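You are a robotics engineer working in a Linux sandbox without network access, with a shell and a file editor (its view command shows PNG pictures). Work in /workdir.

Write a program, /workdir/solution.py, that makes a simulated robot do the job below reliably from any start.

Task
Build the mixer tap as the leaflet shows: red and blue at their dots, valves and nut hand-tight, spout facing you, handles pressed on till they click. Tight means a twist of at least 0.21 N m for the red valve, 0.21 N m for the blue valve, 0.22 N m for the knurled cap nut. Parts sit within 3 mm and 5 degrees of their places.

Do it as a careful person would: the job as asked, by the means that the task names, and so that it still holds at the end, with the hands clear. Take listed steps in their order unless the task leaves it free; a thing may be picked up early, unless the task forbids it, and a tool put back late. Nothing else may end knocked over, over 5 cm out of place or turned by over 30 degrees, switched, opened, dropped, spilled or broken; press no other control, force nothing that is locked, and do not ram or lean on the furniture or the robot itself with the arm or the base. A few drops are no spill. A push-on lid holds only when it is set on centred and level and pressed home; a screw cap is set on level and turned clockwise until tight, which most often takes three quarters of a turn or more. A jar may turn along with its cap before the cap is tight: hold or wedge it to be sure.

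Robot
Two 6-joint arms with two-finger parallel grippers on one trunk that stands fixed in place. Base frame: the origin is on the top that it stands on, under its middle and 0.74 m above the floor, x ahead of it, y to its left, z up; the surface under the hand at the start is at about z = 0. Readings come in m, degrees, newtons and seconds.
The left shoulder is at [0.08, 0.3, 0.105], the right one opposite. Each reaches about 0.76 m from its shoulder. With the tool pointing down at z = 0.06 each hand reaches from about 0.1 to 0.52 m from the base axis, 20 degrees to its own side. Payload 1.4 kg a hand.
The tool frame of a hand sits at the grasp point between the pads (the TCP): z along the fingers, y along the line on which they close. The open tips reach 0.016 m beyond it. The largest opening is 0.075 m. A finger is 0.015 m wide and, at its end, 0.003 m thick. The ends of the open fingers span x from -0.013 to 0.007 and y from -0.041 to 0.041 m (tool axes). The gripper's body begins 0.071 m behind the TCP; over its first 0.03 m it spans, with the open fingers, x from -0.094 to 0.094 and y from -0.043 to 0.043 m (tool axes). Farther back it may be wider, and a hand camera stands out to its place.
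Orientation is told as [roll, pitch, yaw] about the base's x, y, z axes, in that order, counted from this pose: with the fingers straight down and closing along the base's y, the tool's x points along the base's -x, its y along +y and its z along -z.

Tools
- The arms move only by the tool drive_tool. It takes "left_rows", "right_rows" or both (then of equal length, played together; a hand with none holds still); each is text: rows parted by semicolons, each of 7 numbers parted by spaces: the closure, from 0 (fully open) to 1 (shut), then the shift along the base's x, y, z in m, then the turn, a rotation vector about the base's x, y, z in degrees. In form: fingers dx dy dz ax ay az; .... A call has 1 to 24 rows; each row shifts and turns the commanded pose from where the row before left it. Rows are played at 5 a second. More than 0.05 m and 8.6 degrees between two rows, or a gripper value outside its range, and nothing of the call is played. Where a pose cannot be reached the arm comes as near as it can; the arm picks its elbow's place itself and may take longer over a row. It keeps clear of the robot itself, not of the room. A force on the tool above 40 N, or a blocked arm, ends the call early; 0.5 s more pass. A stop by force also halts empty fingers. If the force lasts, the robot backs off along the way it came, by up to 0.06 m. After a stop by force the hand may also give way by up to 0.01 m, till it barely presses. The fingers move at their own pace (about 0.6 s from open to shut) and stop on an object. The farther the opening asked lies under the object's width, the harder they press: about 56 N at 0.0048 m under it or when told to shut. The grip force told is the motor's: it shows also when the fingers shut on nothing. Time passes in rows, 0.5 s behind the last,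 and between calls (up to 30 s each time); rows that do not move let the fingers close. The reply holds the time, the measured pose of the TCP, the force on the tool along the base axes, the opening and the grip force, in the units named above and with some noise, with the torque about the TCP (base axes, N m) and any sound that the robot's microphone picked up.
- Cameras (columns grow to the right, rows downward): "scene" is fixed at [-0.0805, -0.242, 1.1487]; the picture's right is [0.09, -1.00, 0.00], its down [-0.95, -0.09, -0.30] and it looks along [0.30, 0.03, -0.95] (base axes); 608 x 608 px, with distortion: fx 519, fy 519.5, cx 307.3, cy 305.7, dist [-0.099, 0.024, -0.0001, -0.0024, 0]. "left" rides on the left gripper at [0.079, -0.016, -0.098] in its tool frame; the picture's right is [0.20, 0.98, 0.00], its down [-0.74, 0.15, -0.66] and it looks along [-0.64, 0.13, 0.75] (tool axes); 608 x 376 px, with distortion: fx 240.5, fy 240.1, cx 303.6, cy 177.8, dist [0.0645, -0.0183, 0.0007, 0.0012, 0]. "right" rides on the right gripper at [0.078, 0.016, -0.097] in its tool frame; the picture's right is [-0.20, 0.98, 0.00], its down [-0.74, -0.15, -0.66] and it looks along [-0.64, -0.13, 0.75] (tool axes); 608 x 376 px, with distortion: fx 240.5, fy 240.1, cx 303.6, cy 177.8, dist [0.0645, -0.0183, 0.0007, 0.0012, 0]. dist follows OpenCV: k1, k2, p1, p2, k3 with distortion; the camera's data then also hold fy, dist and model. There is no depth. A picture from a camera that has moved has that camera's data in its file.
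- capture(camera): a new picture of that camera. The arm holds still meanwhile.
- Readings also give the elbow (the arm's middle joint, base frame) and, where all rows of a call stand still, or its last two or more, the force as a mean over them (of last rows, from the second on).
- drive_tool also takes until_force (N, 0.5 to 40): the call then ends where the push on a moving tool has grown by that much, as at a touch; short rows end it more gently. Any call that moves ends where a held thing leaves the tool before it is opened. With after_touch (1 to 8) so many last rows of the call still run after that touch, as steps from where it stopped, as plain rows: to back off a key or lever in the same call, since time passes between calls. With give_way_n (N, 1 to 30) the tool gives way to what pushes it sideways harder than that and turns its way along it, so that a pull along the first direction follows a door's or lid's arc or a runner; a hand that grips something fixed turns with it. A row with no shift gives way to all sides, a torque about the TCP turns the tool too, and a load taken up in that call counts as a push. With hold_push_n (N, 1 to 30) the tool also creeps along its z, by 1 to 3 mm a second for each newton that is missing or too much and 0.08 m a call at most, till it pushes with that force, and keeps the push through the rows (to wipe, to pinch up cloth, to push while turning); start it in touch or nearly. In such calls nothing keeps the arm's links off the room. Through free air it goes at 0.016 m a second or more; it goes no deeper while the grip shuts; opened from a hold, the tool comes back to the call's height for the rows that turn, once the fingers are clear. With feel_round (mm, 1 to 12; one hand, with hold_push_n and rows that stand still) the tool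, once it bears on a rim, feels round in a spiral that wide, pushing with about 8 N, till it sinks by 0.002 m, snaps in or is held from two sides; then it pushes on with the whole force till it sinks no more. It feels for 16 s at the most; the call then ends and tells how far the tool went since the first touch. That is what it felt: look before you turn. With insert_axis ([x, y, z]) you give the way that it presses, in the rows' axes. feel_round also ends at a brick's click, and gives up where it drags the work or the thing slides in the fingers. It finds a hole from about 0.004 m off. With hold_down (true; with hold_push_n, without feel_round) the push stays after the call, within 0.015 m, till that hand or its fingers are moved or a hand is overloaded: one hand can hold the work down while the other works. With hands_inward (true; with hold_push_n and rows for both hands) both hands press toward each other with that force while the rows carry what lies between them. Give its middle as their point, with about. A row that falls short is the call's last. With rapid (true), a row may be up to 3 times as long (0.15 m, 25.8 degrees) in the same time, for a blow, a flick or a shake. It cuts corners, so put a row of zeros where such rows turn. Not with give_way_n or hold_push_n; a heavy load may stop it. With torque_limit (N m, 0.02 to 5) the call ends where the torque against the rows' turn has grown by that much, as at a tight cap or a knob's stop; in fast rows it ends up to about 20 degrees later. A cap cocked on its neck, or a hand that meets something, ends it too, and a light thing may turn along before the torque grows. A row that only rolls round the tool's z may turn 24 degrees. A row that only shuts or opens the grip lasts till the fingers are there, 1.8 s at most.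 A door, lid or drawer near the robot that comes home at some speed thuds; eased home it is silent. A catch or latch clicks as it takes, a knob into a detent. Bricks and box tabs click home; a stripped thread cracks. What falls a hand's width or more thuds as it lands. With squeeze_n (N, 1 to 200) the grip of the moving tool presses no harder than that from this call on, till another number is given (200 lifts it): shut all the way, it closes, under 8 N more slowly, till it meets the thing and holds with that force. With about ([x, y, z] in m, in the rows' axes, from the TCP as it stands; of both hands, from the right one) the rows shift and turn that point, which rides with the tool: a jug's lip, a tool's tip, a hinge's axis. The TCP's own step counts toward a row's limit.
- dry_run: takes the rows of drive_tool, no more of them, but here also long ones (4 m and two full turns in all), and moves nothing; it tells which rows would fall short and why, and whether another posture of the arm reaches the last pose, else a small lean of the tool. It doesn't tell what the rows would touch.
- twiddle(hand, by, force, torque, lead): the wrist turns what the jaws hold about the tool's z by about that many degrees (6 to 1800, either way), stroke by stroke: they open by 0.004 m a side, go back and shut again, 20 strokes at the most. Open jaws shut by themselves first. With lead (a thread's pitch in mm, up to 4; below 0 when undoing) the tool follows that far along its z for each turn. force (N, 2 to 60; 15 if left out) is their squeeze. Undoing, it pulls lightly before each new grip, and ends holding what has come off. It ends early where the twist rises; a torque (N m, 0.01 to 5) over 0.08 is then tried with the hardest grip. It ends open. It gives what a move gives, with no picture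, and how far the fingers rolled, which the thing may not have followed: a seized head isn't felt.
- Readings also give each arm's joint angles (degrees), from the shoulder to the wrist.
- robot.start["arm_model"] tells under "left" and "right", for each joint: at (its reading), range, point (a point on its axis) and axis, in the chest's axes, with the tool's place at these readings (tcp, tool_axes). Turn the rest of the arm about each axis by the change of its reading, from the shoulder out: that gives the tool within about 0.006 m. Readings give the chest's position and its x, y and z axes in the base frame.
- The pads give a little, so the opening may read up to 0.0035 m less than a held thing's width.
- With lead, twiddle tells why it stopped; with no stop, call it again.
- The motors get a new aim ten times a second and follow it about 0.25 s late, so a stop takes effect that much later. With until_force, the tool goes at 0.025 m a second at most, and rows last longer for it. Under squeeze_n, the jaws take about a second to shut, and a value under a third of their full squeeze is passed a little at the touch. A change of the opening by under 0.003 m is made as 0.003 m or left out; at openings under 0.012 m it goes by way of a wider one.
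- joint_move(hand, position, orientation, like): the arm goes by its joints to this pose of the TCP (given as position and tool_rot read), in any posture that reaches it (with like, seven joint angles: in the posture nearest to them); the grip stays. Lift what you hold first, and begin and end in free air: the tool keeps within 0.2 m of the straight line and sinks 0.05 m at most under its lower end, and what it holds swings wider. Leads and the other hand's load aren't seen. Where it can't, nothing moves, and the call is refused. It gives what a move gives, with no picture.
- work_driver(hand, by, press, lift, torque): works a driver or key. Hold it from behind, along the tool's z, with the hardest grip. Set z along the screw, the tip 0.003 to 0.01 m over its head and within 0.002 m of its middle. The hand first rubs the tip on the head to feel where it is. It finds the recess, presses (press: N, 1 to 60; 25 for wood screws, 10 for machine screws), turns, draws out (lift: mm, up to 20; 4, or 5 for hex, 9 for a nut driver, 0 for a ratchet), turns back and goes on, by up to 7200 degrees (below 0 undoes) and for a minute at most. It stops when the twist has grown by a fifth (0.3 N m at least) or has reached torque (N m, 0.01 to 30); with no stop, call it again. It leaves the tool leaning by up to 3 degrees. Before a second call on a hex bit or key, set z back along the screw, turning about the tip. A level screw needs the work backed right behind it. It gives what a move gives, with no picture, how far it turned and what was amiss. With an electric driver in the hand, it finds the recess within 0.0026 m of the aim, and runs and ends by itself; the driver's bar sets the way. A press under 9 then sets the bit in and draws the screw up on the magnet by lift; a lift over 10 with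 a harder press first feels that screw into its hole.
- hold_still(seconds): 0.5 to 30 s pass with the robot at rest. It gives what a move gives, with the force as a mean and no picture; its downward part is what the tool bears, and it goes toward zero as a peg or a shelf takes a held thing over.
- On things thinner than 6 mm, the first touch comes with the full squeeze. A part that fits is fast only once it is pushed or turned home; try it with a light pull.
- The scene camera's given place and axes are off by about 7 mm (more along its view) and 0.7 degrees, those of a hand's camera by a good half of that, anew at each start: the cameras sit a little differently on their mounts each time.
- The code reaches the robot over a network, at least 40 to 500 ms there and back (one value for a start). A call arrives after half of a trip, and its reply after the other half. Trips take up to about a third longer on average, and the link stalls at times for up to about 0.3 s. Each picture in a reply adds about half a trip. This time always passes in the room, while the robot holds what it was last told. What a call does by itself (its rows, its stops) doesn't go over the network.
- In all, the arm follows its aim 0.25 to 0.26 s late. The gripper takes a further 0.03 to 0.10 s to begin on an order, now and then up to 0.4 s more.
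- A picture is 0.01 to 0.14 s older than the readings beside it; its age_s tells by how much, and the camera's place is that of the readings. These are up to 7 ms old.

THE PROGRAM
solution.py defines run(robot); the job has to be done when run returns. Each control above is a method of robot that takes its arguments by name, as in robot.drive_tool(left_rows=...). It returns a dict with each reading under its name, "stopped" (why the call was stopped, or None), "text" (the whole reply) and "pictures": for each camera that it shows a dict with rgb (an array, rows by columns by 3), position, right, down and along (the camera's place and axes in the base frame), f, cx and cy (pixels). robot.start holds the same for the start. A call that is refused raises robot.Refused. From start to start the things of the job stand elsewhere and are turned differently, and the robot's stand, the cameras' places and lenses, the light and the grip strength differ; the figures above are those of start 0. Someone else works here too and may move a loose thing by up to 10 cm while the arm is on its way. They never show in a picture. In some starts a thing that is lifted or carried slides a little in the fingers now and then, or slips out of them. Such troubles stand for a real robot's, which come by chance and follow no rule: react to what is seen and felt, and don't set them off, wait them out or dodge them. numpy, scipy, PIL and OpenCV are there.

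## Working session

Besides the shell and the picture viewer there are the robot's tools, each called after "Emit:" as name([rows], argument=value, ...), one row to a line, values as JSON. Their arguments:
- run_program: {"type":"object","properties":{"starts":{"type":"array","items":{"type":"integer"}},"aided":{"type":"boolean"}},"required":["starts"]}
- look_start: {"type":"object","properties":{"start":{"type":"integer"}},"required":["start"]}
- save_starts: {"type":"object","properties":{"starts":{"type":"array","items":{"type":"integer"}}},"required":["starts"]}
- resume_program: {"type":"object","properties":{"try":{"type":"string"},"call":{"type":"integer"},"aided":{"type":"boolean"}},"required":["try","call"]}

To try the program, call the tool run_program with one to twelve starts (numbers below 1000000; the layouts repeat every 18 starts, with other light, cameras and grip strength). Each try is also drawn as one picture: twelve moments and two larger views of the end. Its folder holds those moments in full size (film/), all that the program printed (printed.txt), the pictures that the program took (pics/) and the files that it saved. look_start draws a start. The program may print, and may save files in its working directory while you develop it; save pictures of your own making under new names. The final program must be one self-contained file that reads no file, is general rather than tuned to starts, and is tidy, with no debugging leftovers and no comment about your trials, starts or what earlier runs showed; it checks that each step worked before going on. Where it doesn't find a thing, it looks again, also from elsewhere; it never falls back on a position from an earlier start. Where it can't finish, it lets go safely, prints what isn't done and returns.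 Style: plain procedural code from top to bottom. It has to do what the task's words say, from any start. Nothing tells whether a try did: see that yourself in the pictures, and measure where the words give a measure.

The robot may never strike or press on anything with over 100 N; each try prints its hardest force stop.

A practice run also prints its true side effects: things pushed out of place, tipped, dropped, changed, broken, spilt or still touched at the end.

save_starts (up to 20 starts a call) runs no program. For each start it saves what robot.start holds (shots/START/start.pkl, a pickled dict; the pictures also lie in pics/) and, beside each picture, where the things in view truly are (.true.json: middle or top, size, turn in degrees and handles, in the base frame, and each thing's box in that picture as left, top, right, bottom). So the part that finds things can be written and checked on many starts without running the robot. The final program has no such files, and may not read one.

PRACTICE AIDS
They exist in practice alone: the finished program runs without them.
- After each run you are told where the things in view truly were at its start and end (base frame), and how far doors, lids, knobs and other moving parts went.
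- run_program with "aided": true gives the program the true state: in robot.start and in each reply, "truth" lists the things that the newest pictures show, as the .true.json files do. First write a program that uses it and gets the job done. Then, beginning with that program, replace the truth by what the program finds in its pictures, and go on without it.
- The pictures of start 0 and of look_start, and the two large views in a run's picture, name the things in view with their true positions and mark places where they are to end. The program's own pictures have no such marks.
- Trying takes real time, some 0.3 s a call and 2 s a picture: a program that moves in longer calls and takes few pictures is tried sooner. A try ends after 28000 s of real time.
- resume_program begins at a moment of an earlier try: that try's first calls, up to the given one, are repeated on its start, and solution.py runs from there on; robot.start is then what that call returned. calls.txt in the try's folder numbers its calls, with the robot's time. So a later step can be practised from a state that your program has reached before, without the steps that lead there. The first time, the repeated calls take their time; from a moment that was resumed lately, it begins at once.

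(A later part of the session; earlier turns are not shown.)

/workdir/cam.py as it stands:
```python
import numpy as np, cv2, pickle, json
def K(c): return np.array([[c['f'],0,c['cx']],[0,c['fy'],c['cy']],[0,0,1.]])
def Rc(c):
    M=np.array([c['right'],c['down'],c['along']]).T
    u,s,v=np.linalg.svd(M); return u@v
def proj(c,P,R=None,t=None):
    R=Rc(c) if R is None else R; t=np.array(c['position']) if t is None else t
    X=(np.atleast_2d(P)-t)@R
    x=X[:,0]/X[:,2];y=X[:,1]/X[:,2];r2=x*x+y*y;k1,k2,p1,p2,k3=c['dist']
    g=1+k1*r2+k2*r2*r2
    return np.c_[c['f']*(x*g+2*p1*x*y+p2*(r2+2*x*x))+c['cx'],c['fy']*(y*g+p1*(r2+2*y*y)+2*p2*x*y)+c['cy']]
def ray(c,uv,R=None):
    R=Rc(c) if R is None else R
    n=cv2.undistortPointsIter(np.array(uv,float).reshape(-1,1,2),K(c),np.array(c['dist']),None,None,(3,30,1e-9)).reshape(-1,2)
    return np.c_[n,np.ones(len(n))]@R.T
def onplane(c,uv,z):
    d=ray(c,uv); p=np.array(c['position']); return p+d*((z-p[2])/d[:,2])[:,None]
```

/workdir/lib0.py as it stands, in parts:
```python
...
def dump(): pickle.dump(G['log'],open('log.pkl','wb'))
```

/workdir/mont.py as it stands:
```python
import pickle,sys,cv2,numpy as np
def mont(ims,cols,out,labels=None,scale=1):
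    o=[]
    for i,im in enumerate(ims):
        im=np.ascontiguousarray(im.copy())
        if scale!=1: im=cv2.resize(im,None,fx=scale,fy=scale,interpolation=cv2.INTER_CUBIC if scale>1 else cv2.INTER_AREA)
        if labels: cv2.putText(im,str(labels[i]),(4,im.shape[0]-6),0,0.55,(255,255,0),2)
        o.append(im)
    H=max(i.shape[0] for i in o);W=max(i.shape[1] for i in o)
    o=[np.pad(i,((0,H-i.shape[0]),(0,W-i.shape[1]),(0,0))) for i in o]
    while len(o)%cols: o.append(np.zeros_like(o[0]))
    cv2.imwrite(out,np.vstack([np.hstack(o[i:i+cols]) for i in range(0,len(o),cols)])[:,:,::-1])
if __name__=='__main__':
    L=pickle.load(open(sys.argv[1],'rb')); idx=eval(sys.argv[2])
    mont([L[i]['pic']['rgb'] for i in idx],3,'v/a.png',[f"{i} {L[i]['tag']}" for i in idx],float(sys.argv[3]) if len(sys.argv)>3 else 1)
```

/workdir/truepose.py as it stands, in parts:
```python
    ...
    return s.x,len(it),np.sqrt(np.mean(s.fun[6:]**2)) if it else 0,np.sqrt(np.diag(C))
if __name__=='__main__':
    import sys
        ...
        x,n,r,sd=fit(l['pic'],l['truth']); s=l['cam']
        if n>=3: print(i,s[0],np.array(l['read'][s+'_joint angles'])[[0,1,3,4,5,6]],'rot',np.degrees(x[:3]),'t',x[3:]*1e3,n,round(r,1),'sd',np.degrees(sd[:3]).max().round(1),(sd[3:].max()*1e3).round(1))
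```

View /workdir/v/a.png

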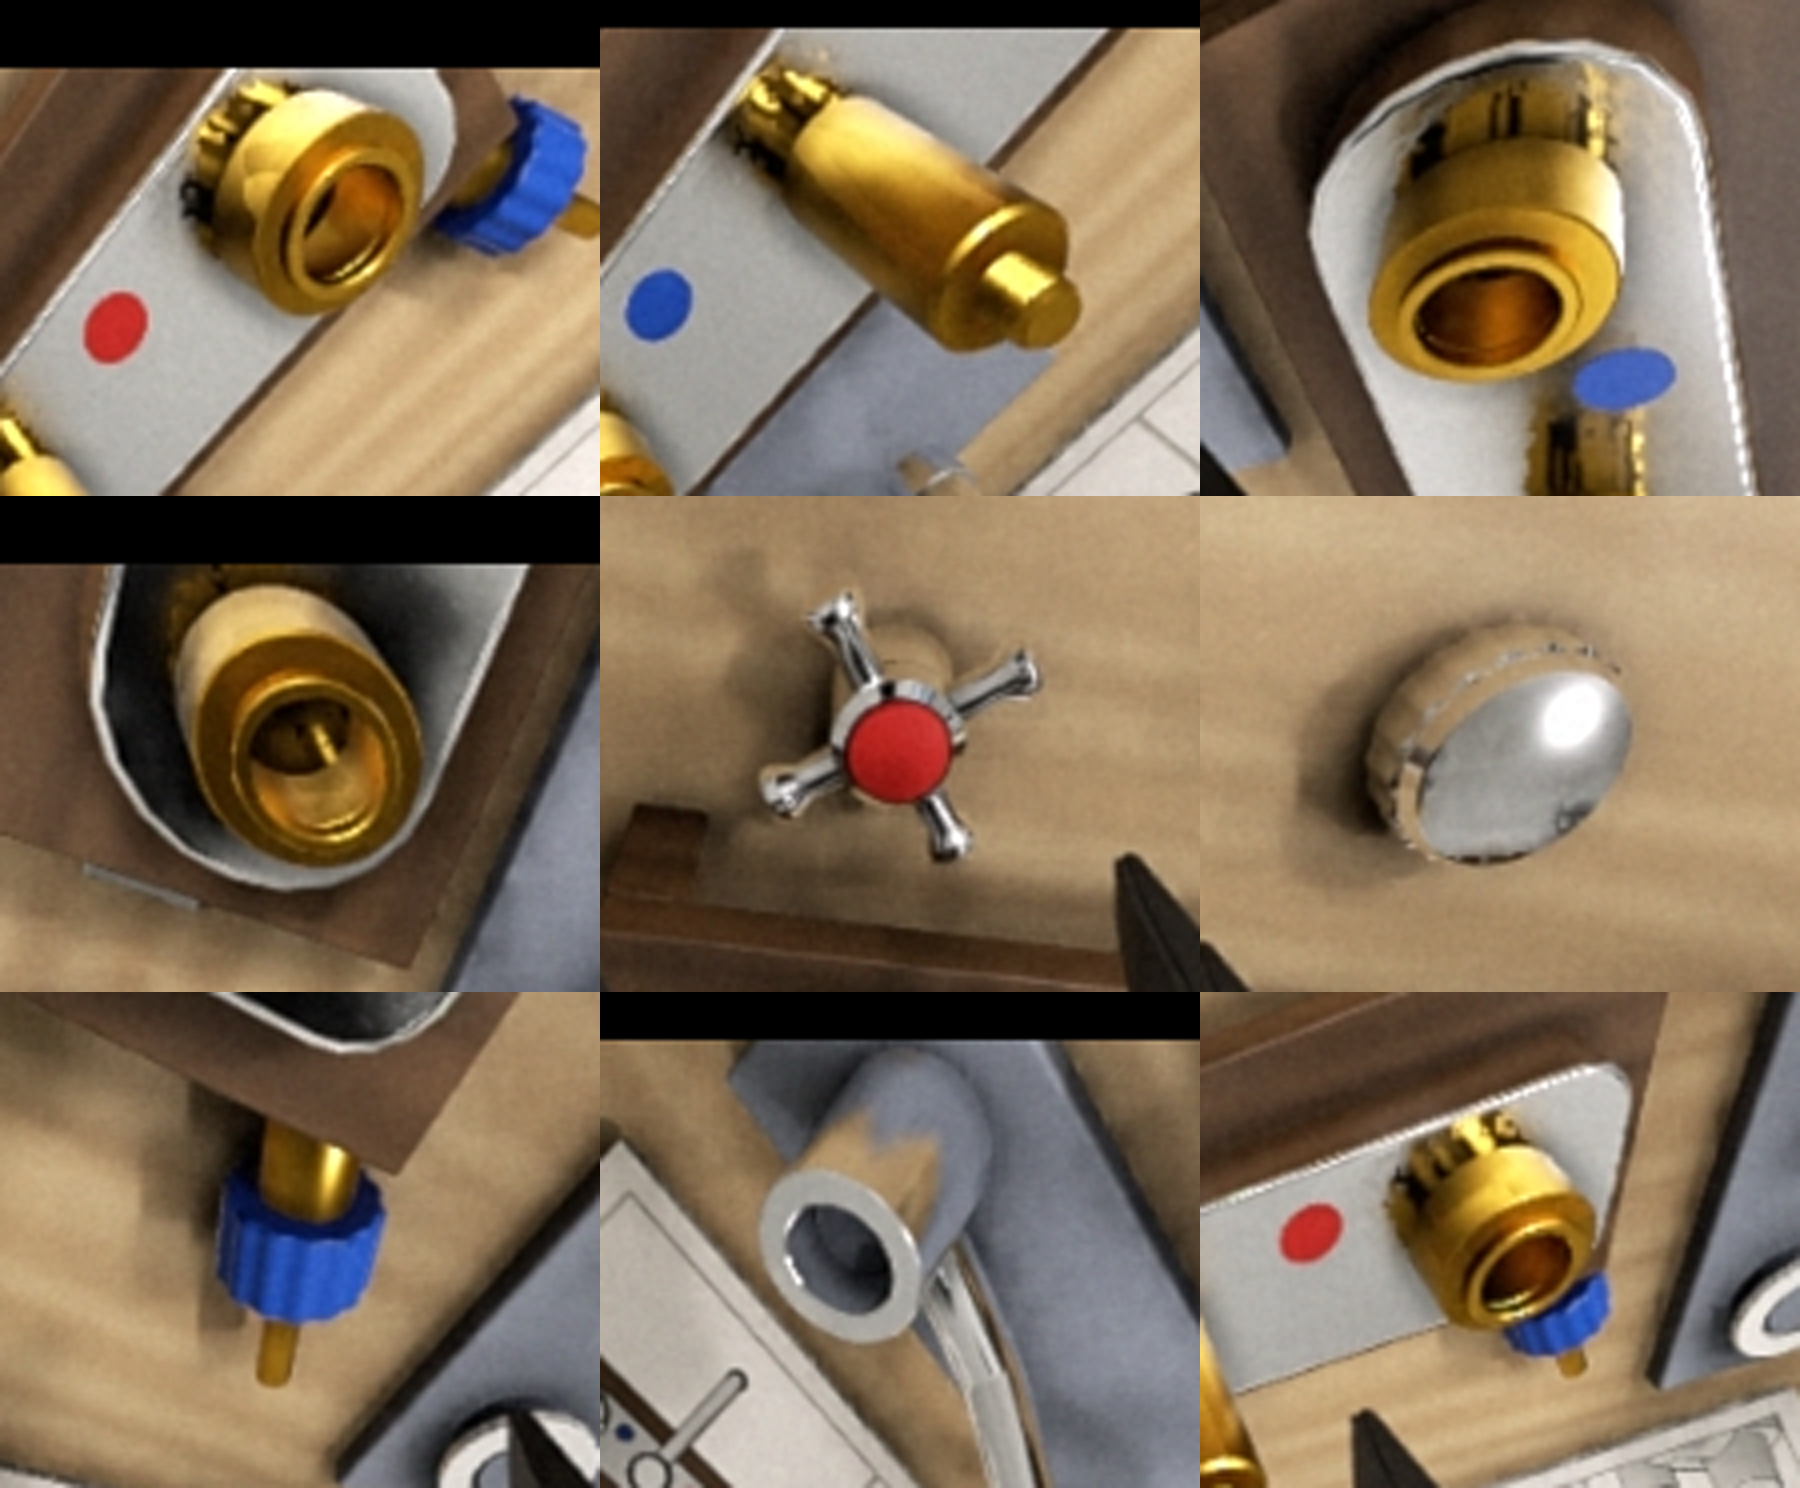

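```bash
cd /workdir; cat > ba.py <<'EOF'
# generic SIFT bundle adjustment, to get true camera poses up to a similarity
from cam import *
import sys
from scipy.spatial.transform import Rotation as Rot
from scipy.optimize import least_squares
import scipy.sparse as sp, scipy.sparse.linalg as spl
def feats(c,mask):
    g=cv2.cvtColor(c['rgb'],cv2.COLOR_RGB2GRAY)
    k,d=cv2.SIFT_create(1500,contrastThreshold=0.015).detectAndCompute(g,mask)
    d=np.sqrt(d/d.sum(1,keepdims=True))
    return np.array([p.pt for p in k])-0.25,d
def run(L,idx):
    C=[L[i]['pic'] for i in idx]
    masks={}
    for s in ('left','right'):
        ims=[L[i]['pic']['rgb'].max(2) for i in idx if L[i]['cam']==s]
        if ims: masks[s]=255-cv2.dilate((np.percentile(ims,75,axis=0)<110).astype('uint8')*255,np.ones((13,13)))
    F=[feats(c,masks[L[i]['cam']]) for c,i in zip(C,idx)]
    N=[ray(c,f[0],np.eye(3))[:,:2] for c,f in zip(C,F)]
    par={}
    def find(a):
        while par.setdefault(a,a)!=a: par[a]=par[par[a]]; a=par[a]
        return a
    bf=cv2.BFMatcher()
    for a in range(len(C)):
        for b in range(a):
            m=[x for x,y in bf.knnMatch(F[a][1],F[b][1],k=2) if x.distance<0.75*y.distance]
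            if len(m)<12: continue
            ia=np.array([x.queryIdx for x in m]);ib=np.array([x.trainIdx for x in m])
            E,inl=cv2.findEssentialMat(N[a][ia],N[b][ib],np.eye(3),cv2.RANSAC,0.999,1/240)
            if inl is None or inl.sum()<12: continue
            for i,j in zip(ia[inl[:,0]>0],ib[inl[:,0]>0]): par[find((a,i))]=find((b,j))
    tr={}
    for k in list(par): tr.setdefault(find(k),[]).append(k)
    tr=[t for t in tr.values() if len(t)>=3 and len(set(a for a,_ in t))==len(t)]
    R=np.array([Rc(c) for c in C]);T=np.array([c['position'] for c in C]);R_0=R.copy();T_0=T.copy()
    X=[];obs=[]
    for t in tr:
        A=np.zeros((3,3));b=np.zeros(3)
        for a,i in t:
            d=R[a]@np.r_[N[a][i],1];d/=np.linalg.norm(d);M=np.eye(3)-np.outer(d,d);A+=M;b+=M@T[a]
        if np.linalg.eigvalsh(A)[0]<0.02: continue
        x=np.linalg.solve(A,b)
        e=[((x-T[a])@R[a]) for a,i in t]
        if min(v[2] for v in e)<0.05 or max(np.linalg.norm(v[:2]/v[2]-N[a][i]) for v,(a,i) in zip(e,t))>0.1: continue
        for a,i in t: obs.append((a,len(X),*N[a][i]))
        X.append(x)
    X=np.array(X);obs=np.array(obs);ci=obs[:,0].astype(int);pi=obs[:,1].astype(int);n=len(C)
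    for it in range(40):
        D=X[pi]-T[ci];Y=np.einsum('ni,nij->nj',D,R[ci]);r=(Y[:,:2]/Y[:,2:]-obs[:,2:])*240
        sc=max(0.4,8*0.8**it);w=1/np.sqrt(1+(r**2).sum(1)/sc**2)/sc
        P=np.zeros((len(r),2,3));P[:,0,0]=P[:,1,1]=240/Y[:,2];P[:,:,2]=-240*Y[:,:2]/Y[:,2:]**2
        Jx=P@R[ci].transpose(0,2,1);Jr=np.cross(Jx,D[:,None,:])
        Jall=np.concatenate([Jr,-Jx,Jx],2)*w[:,None,None]
        cols=np.concatenate([ci[:,None]*6+np.arange(6),6*n+pi[:,None]*3+np.arange(3)],1)
        Jm=sp.csr_matrix((Jall.ravel(),(np.repeat(np.arange(2*len(r)),9),np.repeat(cols,2,0).ravel())),shape=(2*len(r),6*n+3*len(X)))
        W=np.r_[np.tile([1/.05**2]*3+[1/.015**2]*3,n),np.full(3*len(X),10.)]
        pr=np.r_[np.c_[Rot.from_matrix(R@R_0.transpose(0,2,1)).as_rotvec(),T-T_0].ravel(),np.zeros(3*len(X))]
        H=(Jm.T@Jm+sp.diags(W)).tocsc()
        dx=-spl.spsolve(H,Jm.T@(r*w[:,None]).ravel()+W*pr)
        d=dx[:6*n].reshape(n,6);R=Rot.from_rotvec(d[:,:3]).as_matrix()@R;T=T+d[:,3:];X=X+dx[6*n:].reshape(-1,3)
    e=np.linalg.norm(r,axis=1);print('tracks',len(X),'obs',len(r),'median',np.median(e))
    cnt=np.bincount(ci[e<1],minlength=n)
    return R,T,X,cnt
if __name__=='__main__':
    np.set_printoptions(precision=1,suppress=True,linewidth=200)
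    L=pickle.load(open(sys.argv[1],'rb'));idx=[i for i,l in enumerate(L) if l['tag']!='grip' and l['cam']!='scene']
    R,T,X,cnt=run(L,idx)
    for k,i in enumerate(idx):
        c=L[i]['pic'];s=L[i]['cam'];print(i,cnt[k],np.array(L[i]['read'][s+'_joint angles'])[[0,1,3,4,5,6]],Rot.from_matrix(R[k]@Rc(c).T).as_rotvec(degrees=True),(T[k]-c['position'])*1e3)
    pickle.dump((idx,R,T,X,cnt),open(sys.argv[1].replace('log','ba'),'wb'))
EOF
time python3 ba.py runs/005_start4/log.pkl
```

```text
tracks 1257 obs 7266 median 0.2414878942120429
0 147 [26.5 -4.3 97.5 71.8 90.   0.1] [-0.5 -0.8  1.2] [-0.2 -1.3 -0.2]
1 48 [ 21.  -11.5 108.5  68.6  87.6  99.8] [-0.9 -0.   1.3] [-4.9 -2.1 -0.2]
2 87 [ 20.9  -8.4 104.3  69.4  87.5  61.5] [-1.  -0.7  1.3] [-4.2 -3.  -1.9]
3 124 [ 22.6  -5.7 100.7  70.   88.2  29.3] [-0.8 -0.8  1.1] [-1.4 -2.8 -1.4]
4 151 [26.3 -4.  98.5 70.5 90.1  0.4] [-0.5 -0.7  1.1] [-0.3 -1.5  0.1]
5 165 [ 30.   -3.3  98.5  69.7  91.5 -30. ] [-0.3 -0.7  1.2] [-0.9  0.7  1. ]
6 123 [ 33.3  -4.  100.3  69.3  92.4 -61.1] [-0.2 -0.5  1.2] [-2.   3.   1.7]
7 27 [  35.2   -8.6  106.2   67.5   92.2 -101.1] [ 0.1 -0.1  1.4] [-0.6  3.5  0.1]
8 111 [ 28.5 -36.1 113.6  72.3  91.3   2. ] [-1.  -1.1  1.1] [-0.5  1.   0.2]
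9 82 [ 41.2 -52.9 126.2  69.6 101.5  12.4] [-0.6 -1.5  0.7] [-0.7  0.8  0.7]
10 151 [26.5 -4.4 98.9 70.2 90.3  0.5] [-0.6 -0.8  1.4] [-0.6 -1.   0.2]
11 52 [  8.  -12.  107.9  69.2  87.2  50.3] [-1.2 -0.5  1.3] [-5.5 -1.6 -1.8]
12 110 [ 13.8  -9.4 104.5  70.   89.9   0.5] [-0.7 -0.7  1.1] [-1.8 -0.7  0.3]
13 140 [ 21.   -8.5 104.7  69.2  92.2 -51.4] [-0.3 -0.6  1.3] [-2.3  2.2  1. ]
14 92 [31.9  1.  96.1 68.2 88.6 52.7] [-0.8 -0.7  1.1] [-0.7 -4.5 -0.9]
15 160 [36.   5.4 90.2 69.5 89.4 -0.1] [-0.4 -0.9  1.2] [ 0.5 -1.6  0. ]
16 80 [ 41.9   4.7  92.8  67.6  91.7 -52.9] [-0.2 -0.4  1.3] [-0.4  1.3  2.3]
17 71 [  2.5  -4.9 104.   56.5  86.6  51.9] [-1.6 -0.2  1. ] [-7.1 -1.3 -1.8]
18 155 [  6.6  -2.9 100.3  57.2  89.5   0.6] [-1.2 -0.5  0.9] [-4.6 -1.3  0.1]
19 112 [ 12.3  -1.6 101.3  55.3  93.3 -52.9] [-0.8 -0.9  1.1] [-5.3  1.7 -0.2]
20 158 [26.3 -3.9 97.6 71.6 90.3 -0.6] [-0.6 -0.8  1.2] [-0.1 -1.2 -0.1]
21 105 [ 38.6 -25.3 112.4  77.6  89.7   0.3] [-0.3 -1.1  1.2] [ 1.1  0.8 -0.9]
22 93 [ 38.3   5.  105.4  69.8  90.1   0.4] [ 0.1 -0.7  1.6] [ 0.5 -0.1 -0.1]
23 89 [ 38.1   7.6 105.9  65.8  90.    0.2] [ 0.2 -0.7  1.6] [ 0.1 -0.8  0.7]
24 100 [ 37.9 -24.5 115.5  74.5  89.9  -0.3] [-0.3 -1.1  1.3] [ 1.   0.8 -0.7]
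25 128 [ 18.6 -31.  115.8  80.3  90.1   0.2] [-0.6 -1.   1.4] [-0.3  1.3 -1. ]
26 31 [ 17.7  -0.6 111.   69.8  90.1   0.2] [-0.  -0.7  1.6] [-1.3 -0.5 -0.3]
27 26 [ 17.3   2.5 112.4  64.9  89.7   0. ] [-0.1 -0.2  1.5] [-0.4  0.1  1.8]
28 118 [ 17.9 -30.6 117.6  77.9  90.2   0.3] [-0.6 -1.   1.2] [-0.3  1.  -0.8]
29 24 [-29.5 -22.3 128.3  73.9  90.   -0.1] [-0.6  0.2  1.7] [-4.6 -0.4  4.5]
30 10 [-29.8 -18.1 132.5  65.7  90.1   0.3] [-0.7  0.   1.3] [-6.1  3.3  3.9]
31 138 [ 26.1 -12.7 105.7  67.   89.8   0. ] [-0.7 -0.9  1.1] [-0.7 -1.   0.1]
32 201 [35.5 14.6 81.7 63.9 90.3  0.1] [-0.7 -0.9  1. ] [-0.2 -2.8  0. ]
33 89 [35.3 33.5 65.6 65.5 90.1 -0.1] [-0.7 -0.6  1.1] [-0.5 -2.2  1.1]
34 187 [35.4 15.5 82.3 62.8 89.8 -0.1] [-0.7 -0.9  1.1] [-0.5 -2.4 -0. ]
35 151 [ 26.9 -12.8 104.8  67.3  89.8   0.3] [-0.7 -1.   1.3] [-1.2 -0.6 -0.2]
36 229 [25.3 16.8 76.5 71.  89.8 -0.2] [ 1.3  1.9 -1.6] [ 2.6 -0.4 -0.8]
37 120 [26.1 36.4 61.2 71.9 90.1 -0.3] [ 1.2  1.9 -1.8] [ 1.4 -0.8 -0.4]
38 52 [26.1 43.9 57.6 69.3 90.  -0.3] [ 1.2  2.  -1.8] [ 0.8 -0.9  0.2]
39 243 [25.7 18.3 75.3 71.4 90.   0.1] [ 1.3  1.8 -2. ] [ 1.7 -1.4 -1. ]
40 207 [29.   4.3 90.9 69.7 90.  -0.2] [ 1.4  1.7 -1.6] [ 3.6  0.5 -0.7]
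41 123 [30.1 20.6 84.9 64.2 89.9 -0.2] [ 1.3  1.7 -1.7] [ 2.9  0.6 -0.1]
42 68 [30.  28.2 83.  58.8 89.9 -0.1] [ 1.4  1.7 -1.8] [ 2.5 -0.2  0.5]
43 242 [29.9  4.7 91.2 69.  90.1  0.1] [ 1.4  1.7 -1.9] [ 3.1 -0.2 -0.7]
44 232 [ 35.2  -4.7 100.4  69.2  90.    0.1] [ 1.6  1.4 -1.6] [ 5.   1.8 -1.2]
45 101 [36.  11.2 96.8 62.3 90.1  0. ] [ 1.4  1.5 -1.8] [4.6 2.3 0.1]
46 62 [28.2  9.9 99.7 60.4 89.1 43.8] [ 1.3  1.9 -2.3] [ 0.4  1.2 -0.3]
47 217 [ 35.4  -4.3 100.1  69.2  89.8   0.7] [ 1.5  1.4 -1.6] [ 4.8  1.8 -1. ]
48 194 [ 42.9 -20.  111.9  72.9  89.7  -0.7] [ 1.7  1.1 -1.9] [ 7.2  3.2 -1. ]
49 37 [ 44.2  -3.9 113.1  60.8  90.1   0. ] [ 1.7  1.2 -1.8] [6.5 3.2 0.7]
50 10 [ 44.1   3.8 114.4  51.6  90.1  -0.1] [ 2.   0.7 -1.5] [ 2.6 -0.4 -0.3]
51 193 [ 43.5 -19.8 112.7  72.5  90.1  -0.1] [ 1.7  1.1 -1.9] [ 7.1  2.8 -1.2]
real	1m54.361s
user	2m2.999s
sys	0m2.041s
```

```bash
cd /workdir; cat > gfit.py <<'EOF'
from cam import *
from mont import mont
from scipy.spatial.transform import Rotation as Rot
np.set_printoptions(precision=2,suppress=True,linewidth=200)
def load(run):
    L=pickle.load(open(run+'/log.pkl','rb'));idx,R,T,X,cnt=pickle.load(open(run+'/ba.pkl','rb'))
    V={}
    try: s,Q,t=pickle.load(open(run+'/sim.pkl','rb'))
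    except FileNotFoundError: s,Q,t=1,np.eye(3),np.zeros(3)
    masks={}
    for sd in ('left','right'):
        ims=[L[i]['pic']['rgb'].max(2) for i in idx if L[i]['cam']==sd]
        if ims: masks[sd]=cv2.dilate((np.percentile(ims,75,axis=0)<110).astype('uint8'),np.ones((9,9)))
    for k,i in enumerate(idx):
        if cnt[k]<45: continue
        c=dict(L[i]['pic']);Rk=Q@R[k];c['position']=s*Q@T[k]+t;c['right'],c['down'],c['along']=Rk.T;c['mask']=masks[L[i]['cam']]
        c['im']=cv2.GaussianBlur(np.sqrt(c['rgb'].astype('float32'))*16,(0,0),0.5);V[i]=c
    return L,V
def frame(a):
    a=a/np.linalg.norm(a);u=np.cross(a,[0,1.,0.01]);u/=np.linalg.norm(u);return u,np.cross(a,u),a
def circle(c,r,n=32,a=np.array([0,0,1.]),a0=0,a1=360):
    u,v,a=frame(a);t=np.radians(np.linspace(a0,a1,n,endpoint=False)+(a1-a0)/n/2)[:,None]
    return np.array(c)+r*(np.cos(t)*u+np.sin(t)*v),-np.sin(t)*u+np.cos(t)*v
def seg(p,q,n=20):
    p=np.array(p,float);q=np.array(q,float);t=(np.arange(n)[:,None]+.5)/n
    return p+(q-p)*t,np.tile((q-p)/np.linalg.norm(q-p),(n,1))
def sil(c,r,h0,h1,eye,n=8,a=np.array([0,0,1.])):
    a=a/np.linalg.norm(a);d=eye-c;d=d-a*(d@a);D=np.linalg.norm(d);d/=D;w=np.cross(a,d);k=min(r/D,.999);o=[]
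    for s in (1,-1):
        b=c+r*(k*d+s*np.sqrt(1-k*k)*w);o.append(seg(b+a*h0,b+a*h1,n))
    return np.r_[o[0][0],o[1][0]],np.r_[o[0][1],o[1][1]]
def hidden(P,eye,cyls,eps=0.0004):
    h=np.zeros(len(P),bool)
    for c,a,r,h0,h1 in cyls:
        r=r-eps;h0=h0+eps;h1=h1-eps
        o=P-c;d=eye-P;oz=o@a;dz=d@a;o=o-np.outer(oz,a);d=d-np.outer(dz,a)
        A=(d*d).sum(1)+1e-12;B=(o*d).sum(1);D=B*B-A*((o*o).sum(1)-r*r);s=np.sqrt(np.maximum(D,0))
        dz=np.where(abs(dz)<1e-9,1e-9,dz);z0=(h0-oz)/dz;z1=(h1-oz)/dz
        lo=np.maximum.reduce([(-B-s)/A,np.minimum(z0,z1),0*A]);hi=np.minimum.reduce([(-B+s)/A,np.maximum(z0,z1),0*A+1])
        h|=(D>0)&(hi>lo)
    return h
def fit(V,model,x0,sig,reach=(6,5,4,3,2.5,2,2,1.5,1.5),views=None,minsize=0):
    x=np.array(x0,float);sig=np.array(sig,float)
    for R in reach:
        H=np.diag(1/sig**2);g=(x-x0)/sig**2;E=[]
        for i,c in V.items():
            if views and i not in views: continue
            eye=c['position'];P,Tn,vis=model(x,eye)
            vis=vis&((P-eye)@c['along']>0.03)
            u=proj(c,P);vis&=(u[:,0]>6)&(u[:,0]<602)&(u[:,1]>6)&(u[:,1]<370)
            vis&=np.linalg.norm((P-eye)@Rc(c)[:,:2],axis=1)<1.6*((P-eye)@c['along'])
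            vis[vis]=c['mask'][u[vis,1].astype(int),u[vis,0].astype(int)]==0
            if vis.sum()<5: continue
            u=u[vis];t=proj(c,(P+Tn*1e-4)[vis])-u;t/=np.linalg.norm(t,axis=1)[:,None];n=np.c_[t[:,1],-t[:,0]]
            s=np.arange(-R-.5,R+.51,.25);m=(u[:,None]+s[None,:,None]*n[:,None]).astype('float32')
            pr=cv2.remap(c['im'],m[...,0],m[...,1],cv2.INTER_CUBIC,borderMode=cv2.BORDER_REPLICATE)
            gr=np.linalg.norm(pr[:,4:]-pr[:,:-4],axis=2);s=s[2:-2]
            k=(gr*np.exp(-.5*(s/R)**2)).argmax(1);st=gr[np.arange(len(k)),k];ok=(k>0)&(k<len(s)-1)&(st>6);d=s[k]
            Jm=np.zeros((len(u),len(x)))
            for j in range(len(x)):
                y=x.copy();y[j]+=sig[j]*1e-3;Jm[:,j]=((proj(c,model(y,eye)[0][vis])-u)*n).sum(1)/(sig[j]*1e-3)
            w=ok*np.minimum(st/20,1)/(1+(d/(R/3))**2)/0.5**2
            H+=Jm.T@(Jm*w[:,None]);g-=Jm.T@(w*d);E+=list(d[ok])
        x-=np.linalg.solve(H,g)
    return x,np.sqrt(np.diag(np.linalg.inv(H))),np.median(np.abs(E)),len(E)
def draw(V,model,x,ids,half=60,scale=5,out='v/a.png',cols=3,ctr=None):
    ims=[]
    for i in ids:
        c=V[i];P,_,vis=model(x,c['position']);u=proj(c,P[vis]);m=np.median(u,0).astype(int) if ctr is None else proj(c,ctr)[0].astype(int)
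        im=np.pad(c['rgb'],((300,300),(300,300),(0,0)))[m[1]+300-half:m[1]+300+half,m[0]+300-half:m[0]+300+half]
        im=cv2.resize(im,None,fx=scale,fy=scale,interpolation=cv2.INTER_CUBIC)
        for p in (u-m+half+.5)*scale-.5: cv2.circle(im,(int(p[0]),int(p[1])),1,(0,255,0),-1)
        ims.append(im)
    mont(ims,cols,out,ids)
def cat(parts,eye,cyls=()):
    P=np.concatenate([p[0] for p in parts]);T=np.concatenate([p[1] for p in parts]);return P,T,~hidden(P,eye,cyls)
Z=np.array([0,0,1.])
def tri(V,sel,near,rad=0.04):
    A=np.zeros((3,3));b=np.zeros(3)
    for c in V.values():
        if (near-c['position'])@c['along']<0.05: continue
        u=proj(c,near)[0];n,l,st,ce=cv2.connectedComponentsWithStats(sel(c['rgb'].astype(int)).astype('uint8'))
        k=[i for i in range(1,n) if st[i,4]>40 and np.linalg.norm(ce[i]-u)<rad*240/np.linalg.norm(near-c['position'])]
        if len(k)!=1: continue
        d=ray(c,ce[k[0]])[0];d/=np.linalg.norm(d);M=np.eye(3)-np.outer(d,d);A+=M;b+=M@c['position']
    return np.linalg.solve(A,b)
red=lambda im:(im[...,0]>2.5*im[...,1])&(im[...,0]>100)
blue=lambda im:(im[...,2]>1.8*im[...,0])&(im[...,2]>80)
EOF
cat > g1.py <<'EOF'
from gfit import *
import os
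run='runs/005_start4'
if os.path.exists(run+'/sim.pkl'): os.remove(run+'/sim.pkl')
L,V=load(run)
T=L[0]['truth']
A=[];B=[]
for t in T:
    c=np.array(t['centre'])
    if 'handle' in t['name']:
        p=tri(V,red if 'red' in t['name'][:3] else blue,c+[0,0,.014]);print(t['name'],p*1e3,c);A.append(p);B.append(c+[0,0,.014])
for t in T:
    c=np.array(t['centre'])
    if 'white ring' in t['name']:
        p=tri(V,lambda im:(im.min(2)>175)&(im.max(2)-im.min(2)<30),c,0.022)
        def m(x,eye): return cat([circle(x[:3],x[3]),circle(x[:3],x[4])],eye)
        big='large' in t['name']
        x,sd,e,n=fit(V,m,np.r_[p,.018 if big else .011,.012 if big else .005],[.005]*3+[.001]*2,reach=(4,3,3,2,2,1.5,1.5))
        print(t['name'],x*1e3,c,e,n);A.append(x[:3]);B.append(c+[0,0,.002])
A=np.array(A);B=np.array(B);a=A-A.mean(0);b=B-B.mean(0)
Q=Rot.align_vectors(b,a)[0].as_matrix();s=(b*(a@Q.T)).sum()/(a*a).sum();t=B.mean(0)-s*Q@A.mean(0)
print(s,Rot.from_matrix(Q).as_rotvec(degrees=True),t,(s*A@Q.T+t-B)*1e3)
pickle.dump((s,Q,t),open(run+'/sim.pkl','wb'))
L,V=load(run)
print(tri(V,red,np.array([.345,-.11,.05]),.03)*1e3,tri(V,blue,np.array([.345,-.19,.05]),.03)*1e3)
EOF
time python3 g1.py
```

```text
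red-capped handle [ 269.25 -223.02   29.57] [ 0.27 -0.22  0.01]
blue-capped handle [ 340.51 -343.41   29.54] [ 0.35 -0.34  0.01]
small white ring [393.21 111.86  22.24  11.17   4.11] [0.4  0.12 0.02] 0.25 2023
large white ring [457.13 109.43  21.56  19.27  10.96] [0.46 0.12 0.02] 0.25 1973
small white ring [391.1   49.    22.09  11.21   4.15] [0.39 0.06 0.02] 0.25 2251
large white ring [455.    46.38  21.33  19.38  11.01] [0.46 0.05 0.02] 0.25 1832
1.014753003808671 [ 0.13 -0.5   0.71] [-0.  0. -0.] [[ 0.61 -0.52 -0.16]
 [-0.57  0.23  0.17]
 [ 0.22 -0.15  0.24]
 [ 0.11  0.2   0.11]
 [-0.13  0.04 -0.07]
 [-0.25  0.2  -0.28]]
[ 336.07 -112.07   63.4 ] [ 336.05 -188.11   63.11]
real	0m5.102s
user	0m5.014s
sys	0m0.362s
```

```bash
cd /workdir; cat > g2.py <<'EOF'
from gfit import *
L,V=load('runs/005_start4')
def t2(l):
    A=np.zeros((3,3));b=np.zeros(3)
    for i,u in l:
        c=V[i];d=ray(c,u)[0];d/=np.linalg.norm(d);M=np.eye(3)-np.outer(d,d);A+=M;b+=M@c['position']
    return np.linalg.solve(A,b)*1e3
print('post top',t2([(1,(350,130)),(2,(354,148)),(11,(432,71)),(7,(294,131))]))
print('red sock',t2([(2,(398,39)),(3,(412,91)),(7,(267,160))]))
print('blue sock',t2([(17,(225,51)),(19,(453,103)),(0,(230,103))]))
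for i,u in ((17,(249,100)),(33,(342,66))): print([onplane(V[i],u,z)[0]*1e3 for z in(.04,.05)])
# orthophotos
ims=[]
for i in (2,3,4,1,6,7):
    xs,ys=np.meshgrid(np.arange(.42,.28,-.0005),np.arange(.0,-.3,-.0005),indexing='ij')
    u=proj(V[i],np.c_[xs.ravel(),ys.ravel(),np.full(xs.size,.063)]).reshape(*xs.shape,2).astype('float32')
    ims.append(cv2.remap(V[i]['rgb'],u[...,0],u[...,1],cv2.INTER_CUBIC))
mont(ims,2,'v/a.png')
EOF
python3 g2.py
```

```text
Traceback (most recent call last):
  File "/workdir/g2.py", line 8, in <module>
    print('post top',t2([(1,(350,130)),(2,(354,148)),(11,(432,71)),(7,(294,131))]))
                     ~~^^^^^^^^^^^^^^^^^^^^^^^^^^^^^^^^^^^^^^^^^^^^^^^^^^^^^^^^^^^
  File "/workdir/g2.py", line 6, in t2
    c=V[i];d=ray(c,u)[0];d/=np.linalg.norm(d);M=np.eye(3)-np.outer(d,d);A+=M;b+=M@c['position']
      ~^^^
KeyError: 7
```

View /workdir/v/a.png

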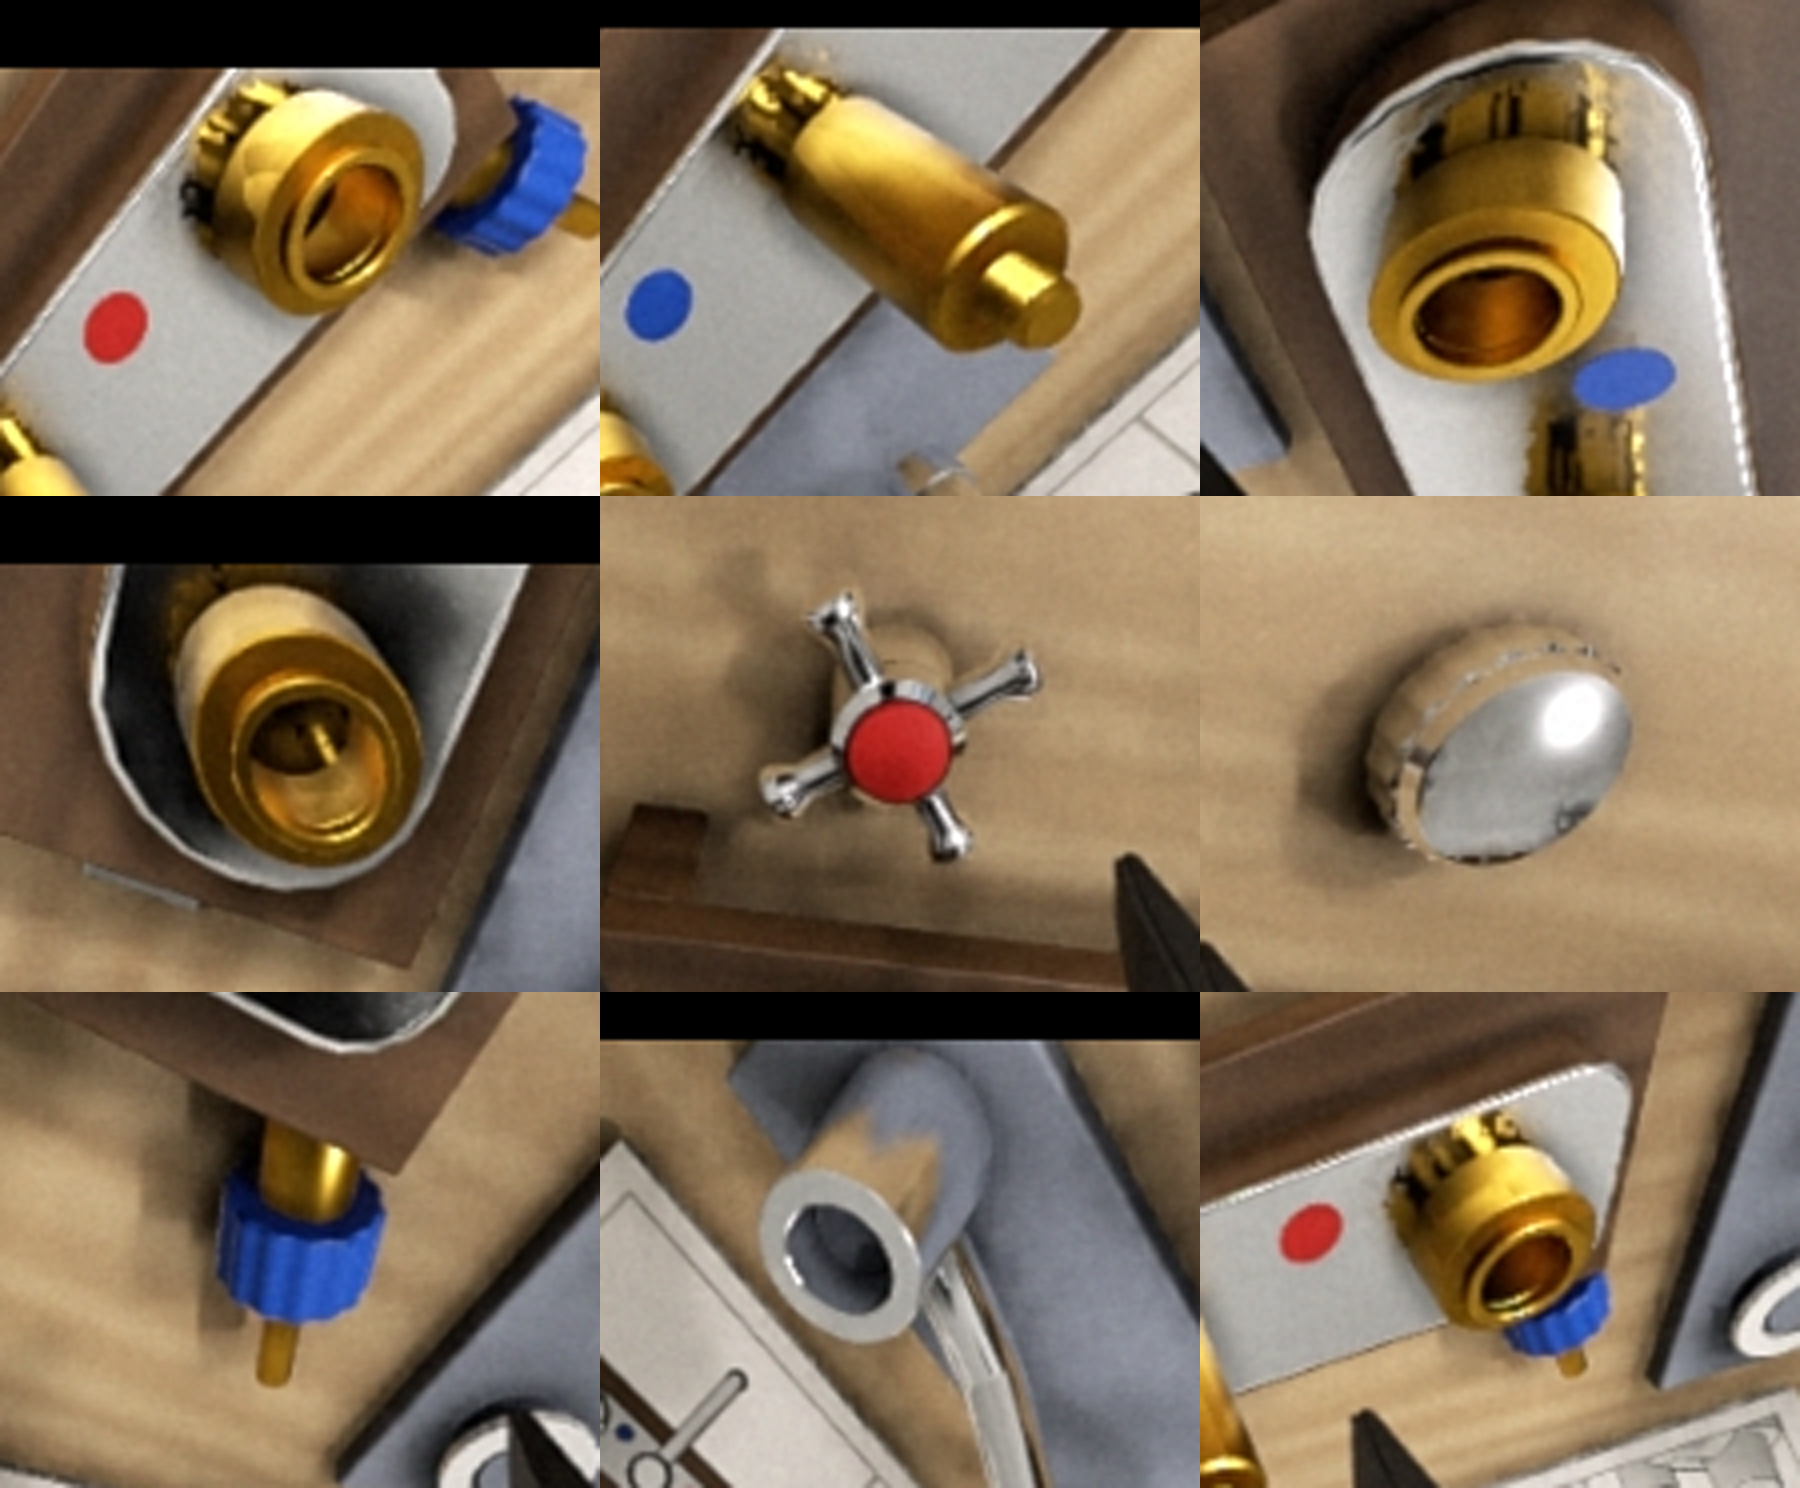

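```bash
cd /workdir; sed -i 's/cnt\[k\]<45/cnt[k]<26/' gfit.py; python3 g2.py
```

```text
post top [ 350.44 -149.86  126.01]
red sock [348.45 -74.79  80.72]
blue sock [ 346.73 -226.07   84.14]
[array([ 394.65, -270.46,   40.  ]), array([ 389.79, -265.9 ,   50.  ])]
[array([394.1, -28.1,  40. ]), array([389.27, -32.73,  50.  ])]
```

```bash
cd /workdir; cat > g3.py <<'EOF'
from gfit import *
L,V=load('runs/005_start4')
names='cx cy yaw sy sr sz br bi bz pr pz tr tz plz plw pll wx wy wz dx dy dr'.split()
x0=np.array([348,-150,0,75,17,81,11.5,9.5,84,10.5,117,4.5,126,63,26,78,40,116,52,12,38,6.])/1e3
def m(x,eye):
    d=dict(zip(names,x));C=np.array([d['cx'],d['cy'],0]);Q=Rot.from_rotvec([0,0,d['yaw']]).as_matrix();e=(eye-C)@Q
    P=[];cy=[]
    for s in (1,-1):
        o=np.array([0,s*d['sy'],0])
        P+=[circle(o+Z*d['sz'],d['sr']),circle(o+Z*d['bz'],d['bi'],24),circle(o+Z*d['bz'],d['br'],24),sil(o,d['sr'],d['plz']+.002,d['sz'],e,5),circle([-d['dx'],s*d['dy'],d['plz']],d['dr'],16)]
        cy+=[(o,Z,d['sr'],.05,d['sz']),(o,Z,d['br'],.05,d['bz'])]
        P+=[seg([s*d['plw'],-d['pll'],d['plz']],[s*d['plw'],d['pll'],d['plz']],30),circle([0,s*d['pll'],d['plz']],d['plw'],20,Z,*((0,180) if s<0 else (180,360)))]
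        for a,b,n in (([s*d['wx'],-d['wy'],d['wz']],[s*d['wx'],d['wy'],d['wz']],30),([-d['wx'],s*d['wy'],d['wz']],[d['wx'],s*d['wy'],d['wz']],15)): P.append(seg(a,b,n))
    o=np.zeros(3)
    P+=[circle(o+Z*d['pz'],d['pr']),circle(o+Z*d['tz'],d['tr'],16),sil(o,d['pr'],d['plz']+.003,d['pz'],e,10),sil(o,d['tr'],d['pz'],d['tz'],e,3)]
    cy+=[(o,Z,d['pr'],.05,d['pz']),(o,Z,d['tr'],.05,d['tz'])]+[(np.array([0,y,0]),Z,d['plw'],.04,d['plz']) for y in np.linspace(-d['pll'],d['pll'],15)]
    p,t,v=cat(P,e,cy);return p@Q.T+C,t@Q.T,v
x,sd,e,n=fit(V,m,x0,[.003]*len(x0),reach=(4,4,3,3,2,2,1.5,1.5),views=range(0,36))
print(dict(zip(names,(x*1e3).round(2).tolist())),e,n)
draw(V,m,x,[2,3,1,15,19,17],half=130,scale=2.2,ctr=None)
EOF
time python3 g3.py
```

```text
{'cx': 348.05, 'cy': -150.01, 'yaw': -3.6, 'sy': 76.05, 'sr': 15.93, 'sz': 81.32, 'br': 9.33, 'bi': 9.32, 'bz': 84.83, 'pr': 10.81, 'pz': 116.98, 'tr': 4.73, 'tz': 127.91, 'plz': 62.26, 'plw': 26.95, 'pll': 78.99, 'wx': 40.47, 'wy': 118.24, 'wz': 50.12, 'dx': 11.02, 'dy': 38.14, 'dr': 6.78} 0.25 9646
real	0m14.599s
user	0m14.661s
sys	0m0.128s
```

View /workdir/v/a.png

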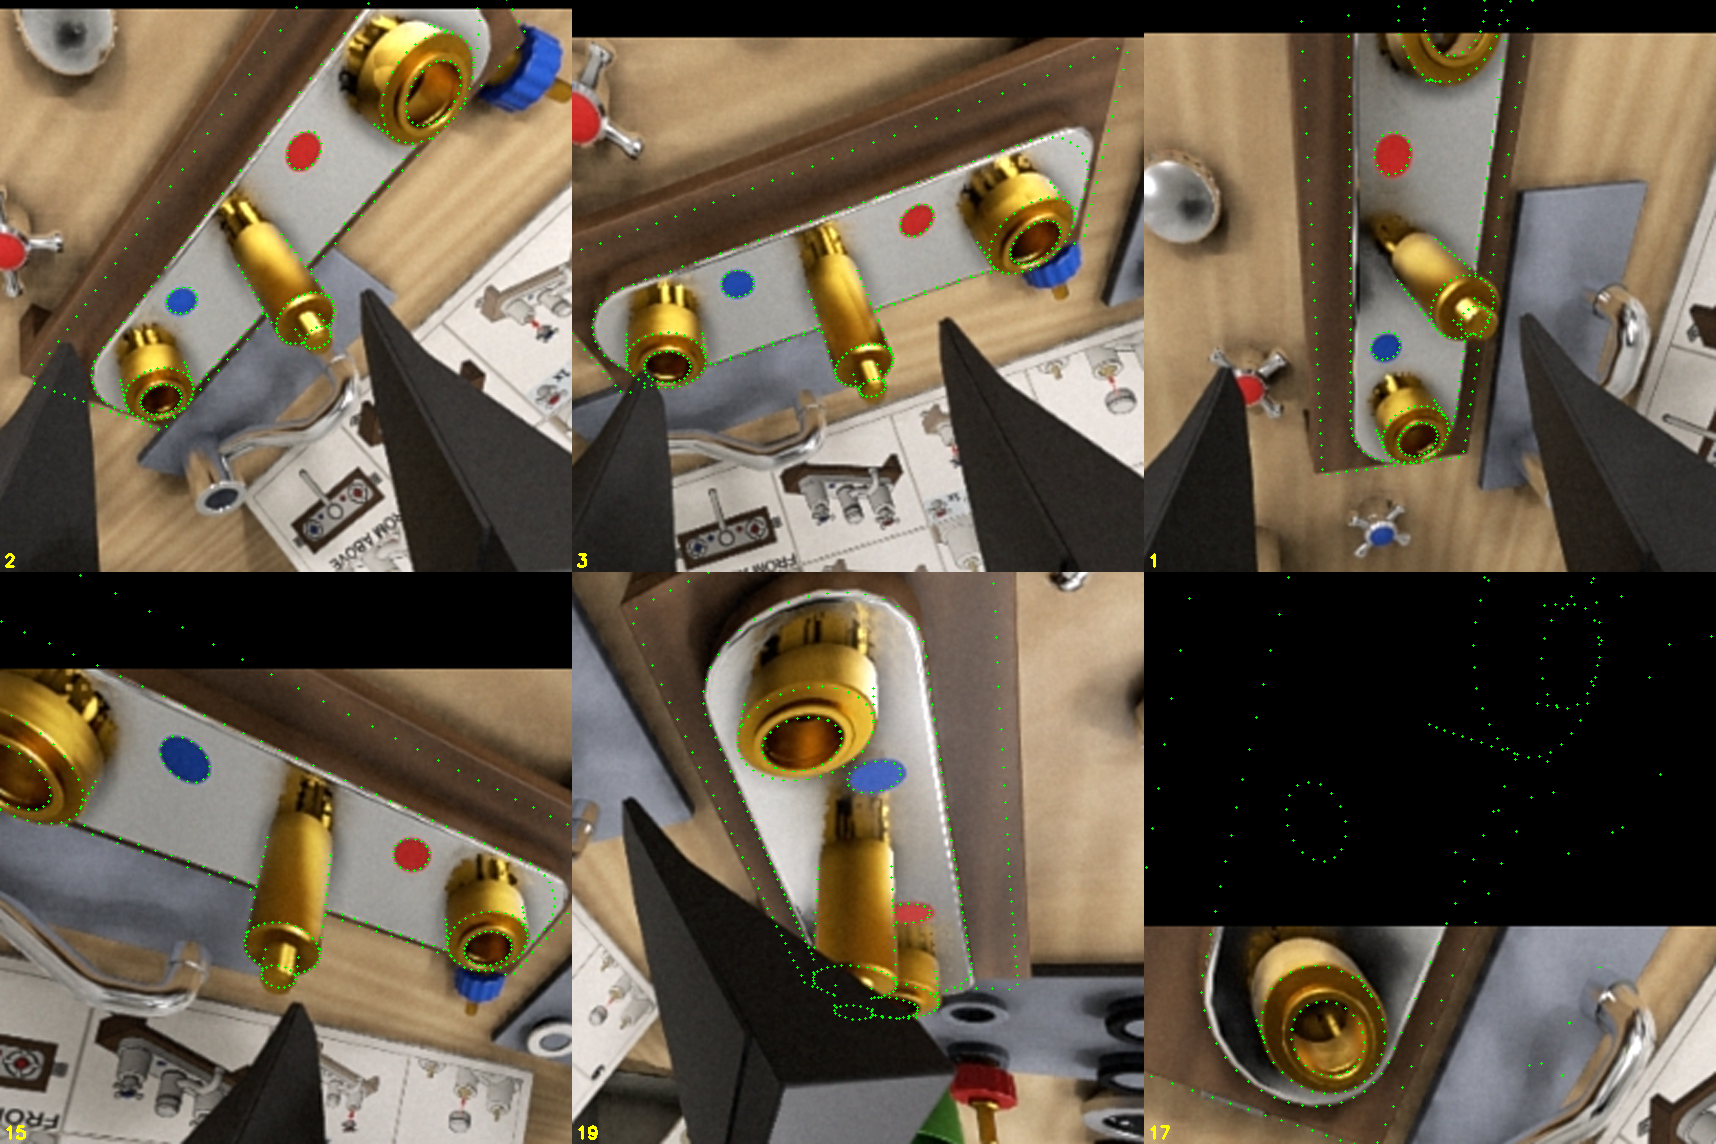

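```bash
cd /workdir; cat > g4.py <<'EOF'
from gfit import *
L,V=load('runs/005_start4')
C=np.array([.348,-.150,0])
def ortho(i,o,a,b,na,nb,s=.0004):
    A,B=np.meshgrid(np.arange(na)*s,np.arange(nb)*s)
    P=C+np.array(o)+A.reshape(-1,1)*np.array(a)+B.reshape(-1,1)*np.array(b)
    u=proj(V[i],P).reshape(nb,na,2).astype('float32');im=cv2.remap(V[i]['rgb'],u[...,0],u[...,1],cv2.INTER_CUBIC)
    im=(255*(im/255)**.7).astype('uint8')
    im[::25,::25]=(0,255,0);im[1::25,::25]=(0,255,0);im[::25,1::25]=(0,255,0)
    return im
ims=[ortho(i,[-.042,.15,.07],[0,-1,0],[0,0,-1],750,200) for i in (8,9,22,26)]
ims+=[ortho(i,[.04,.15,.0622],[0,-1,0],[-1,0,0],750,200) for i in (2,3)]
ims+=[ortho(i,[0,.1,.14],[0,-1,0],[0,0,-1],750,200) for i in (8,9)]
mont(ims,2,'v/a.png')
EOF
python3 g4.py
```

```text
(no output)
```

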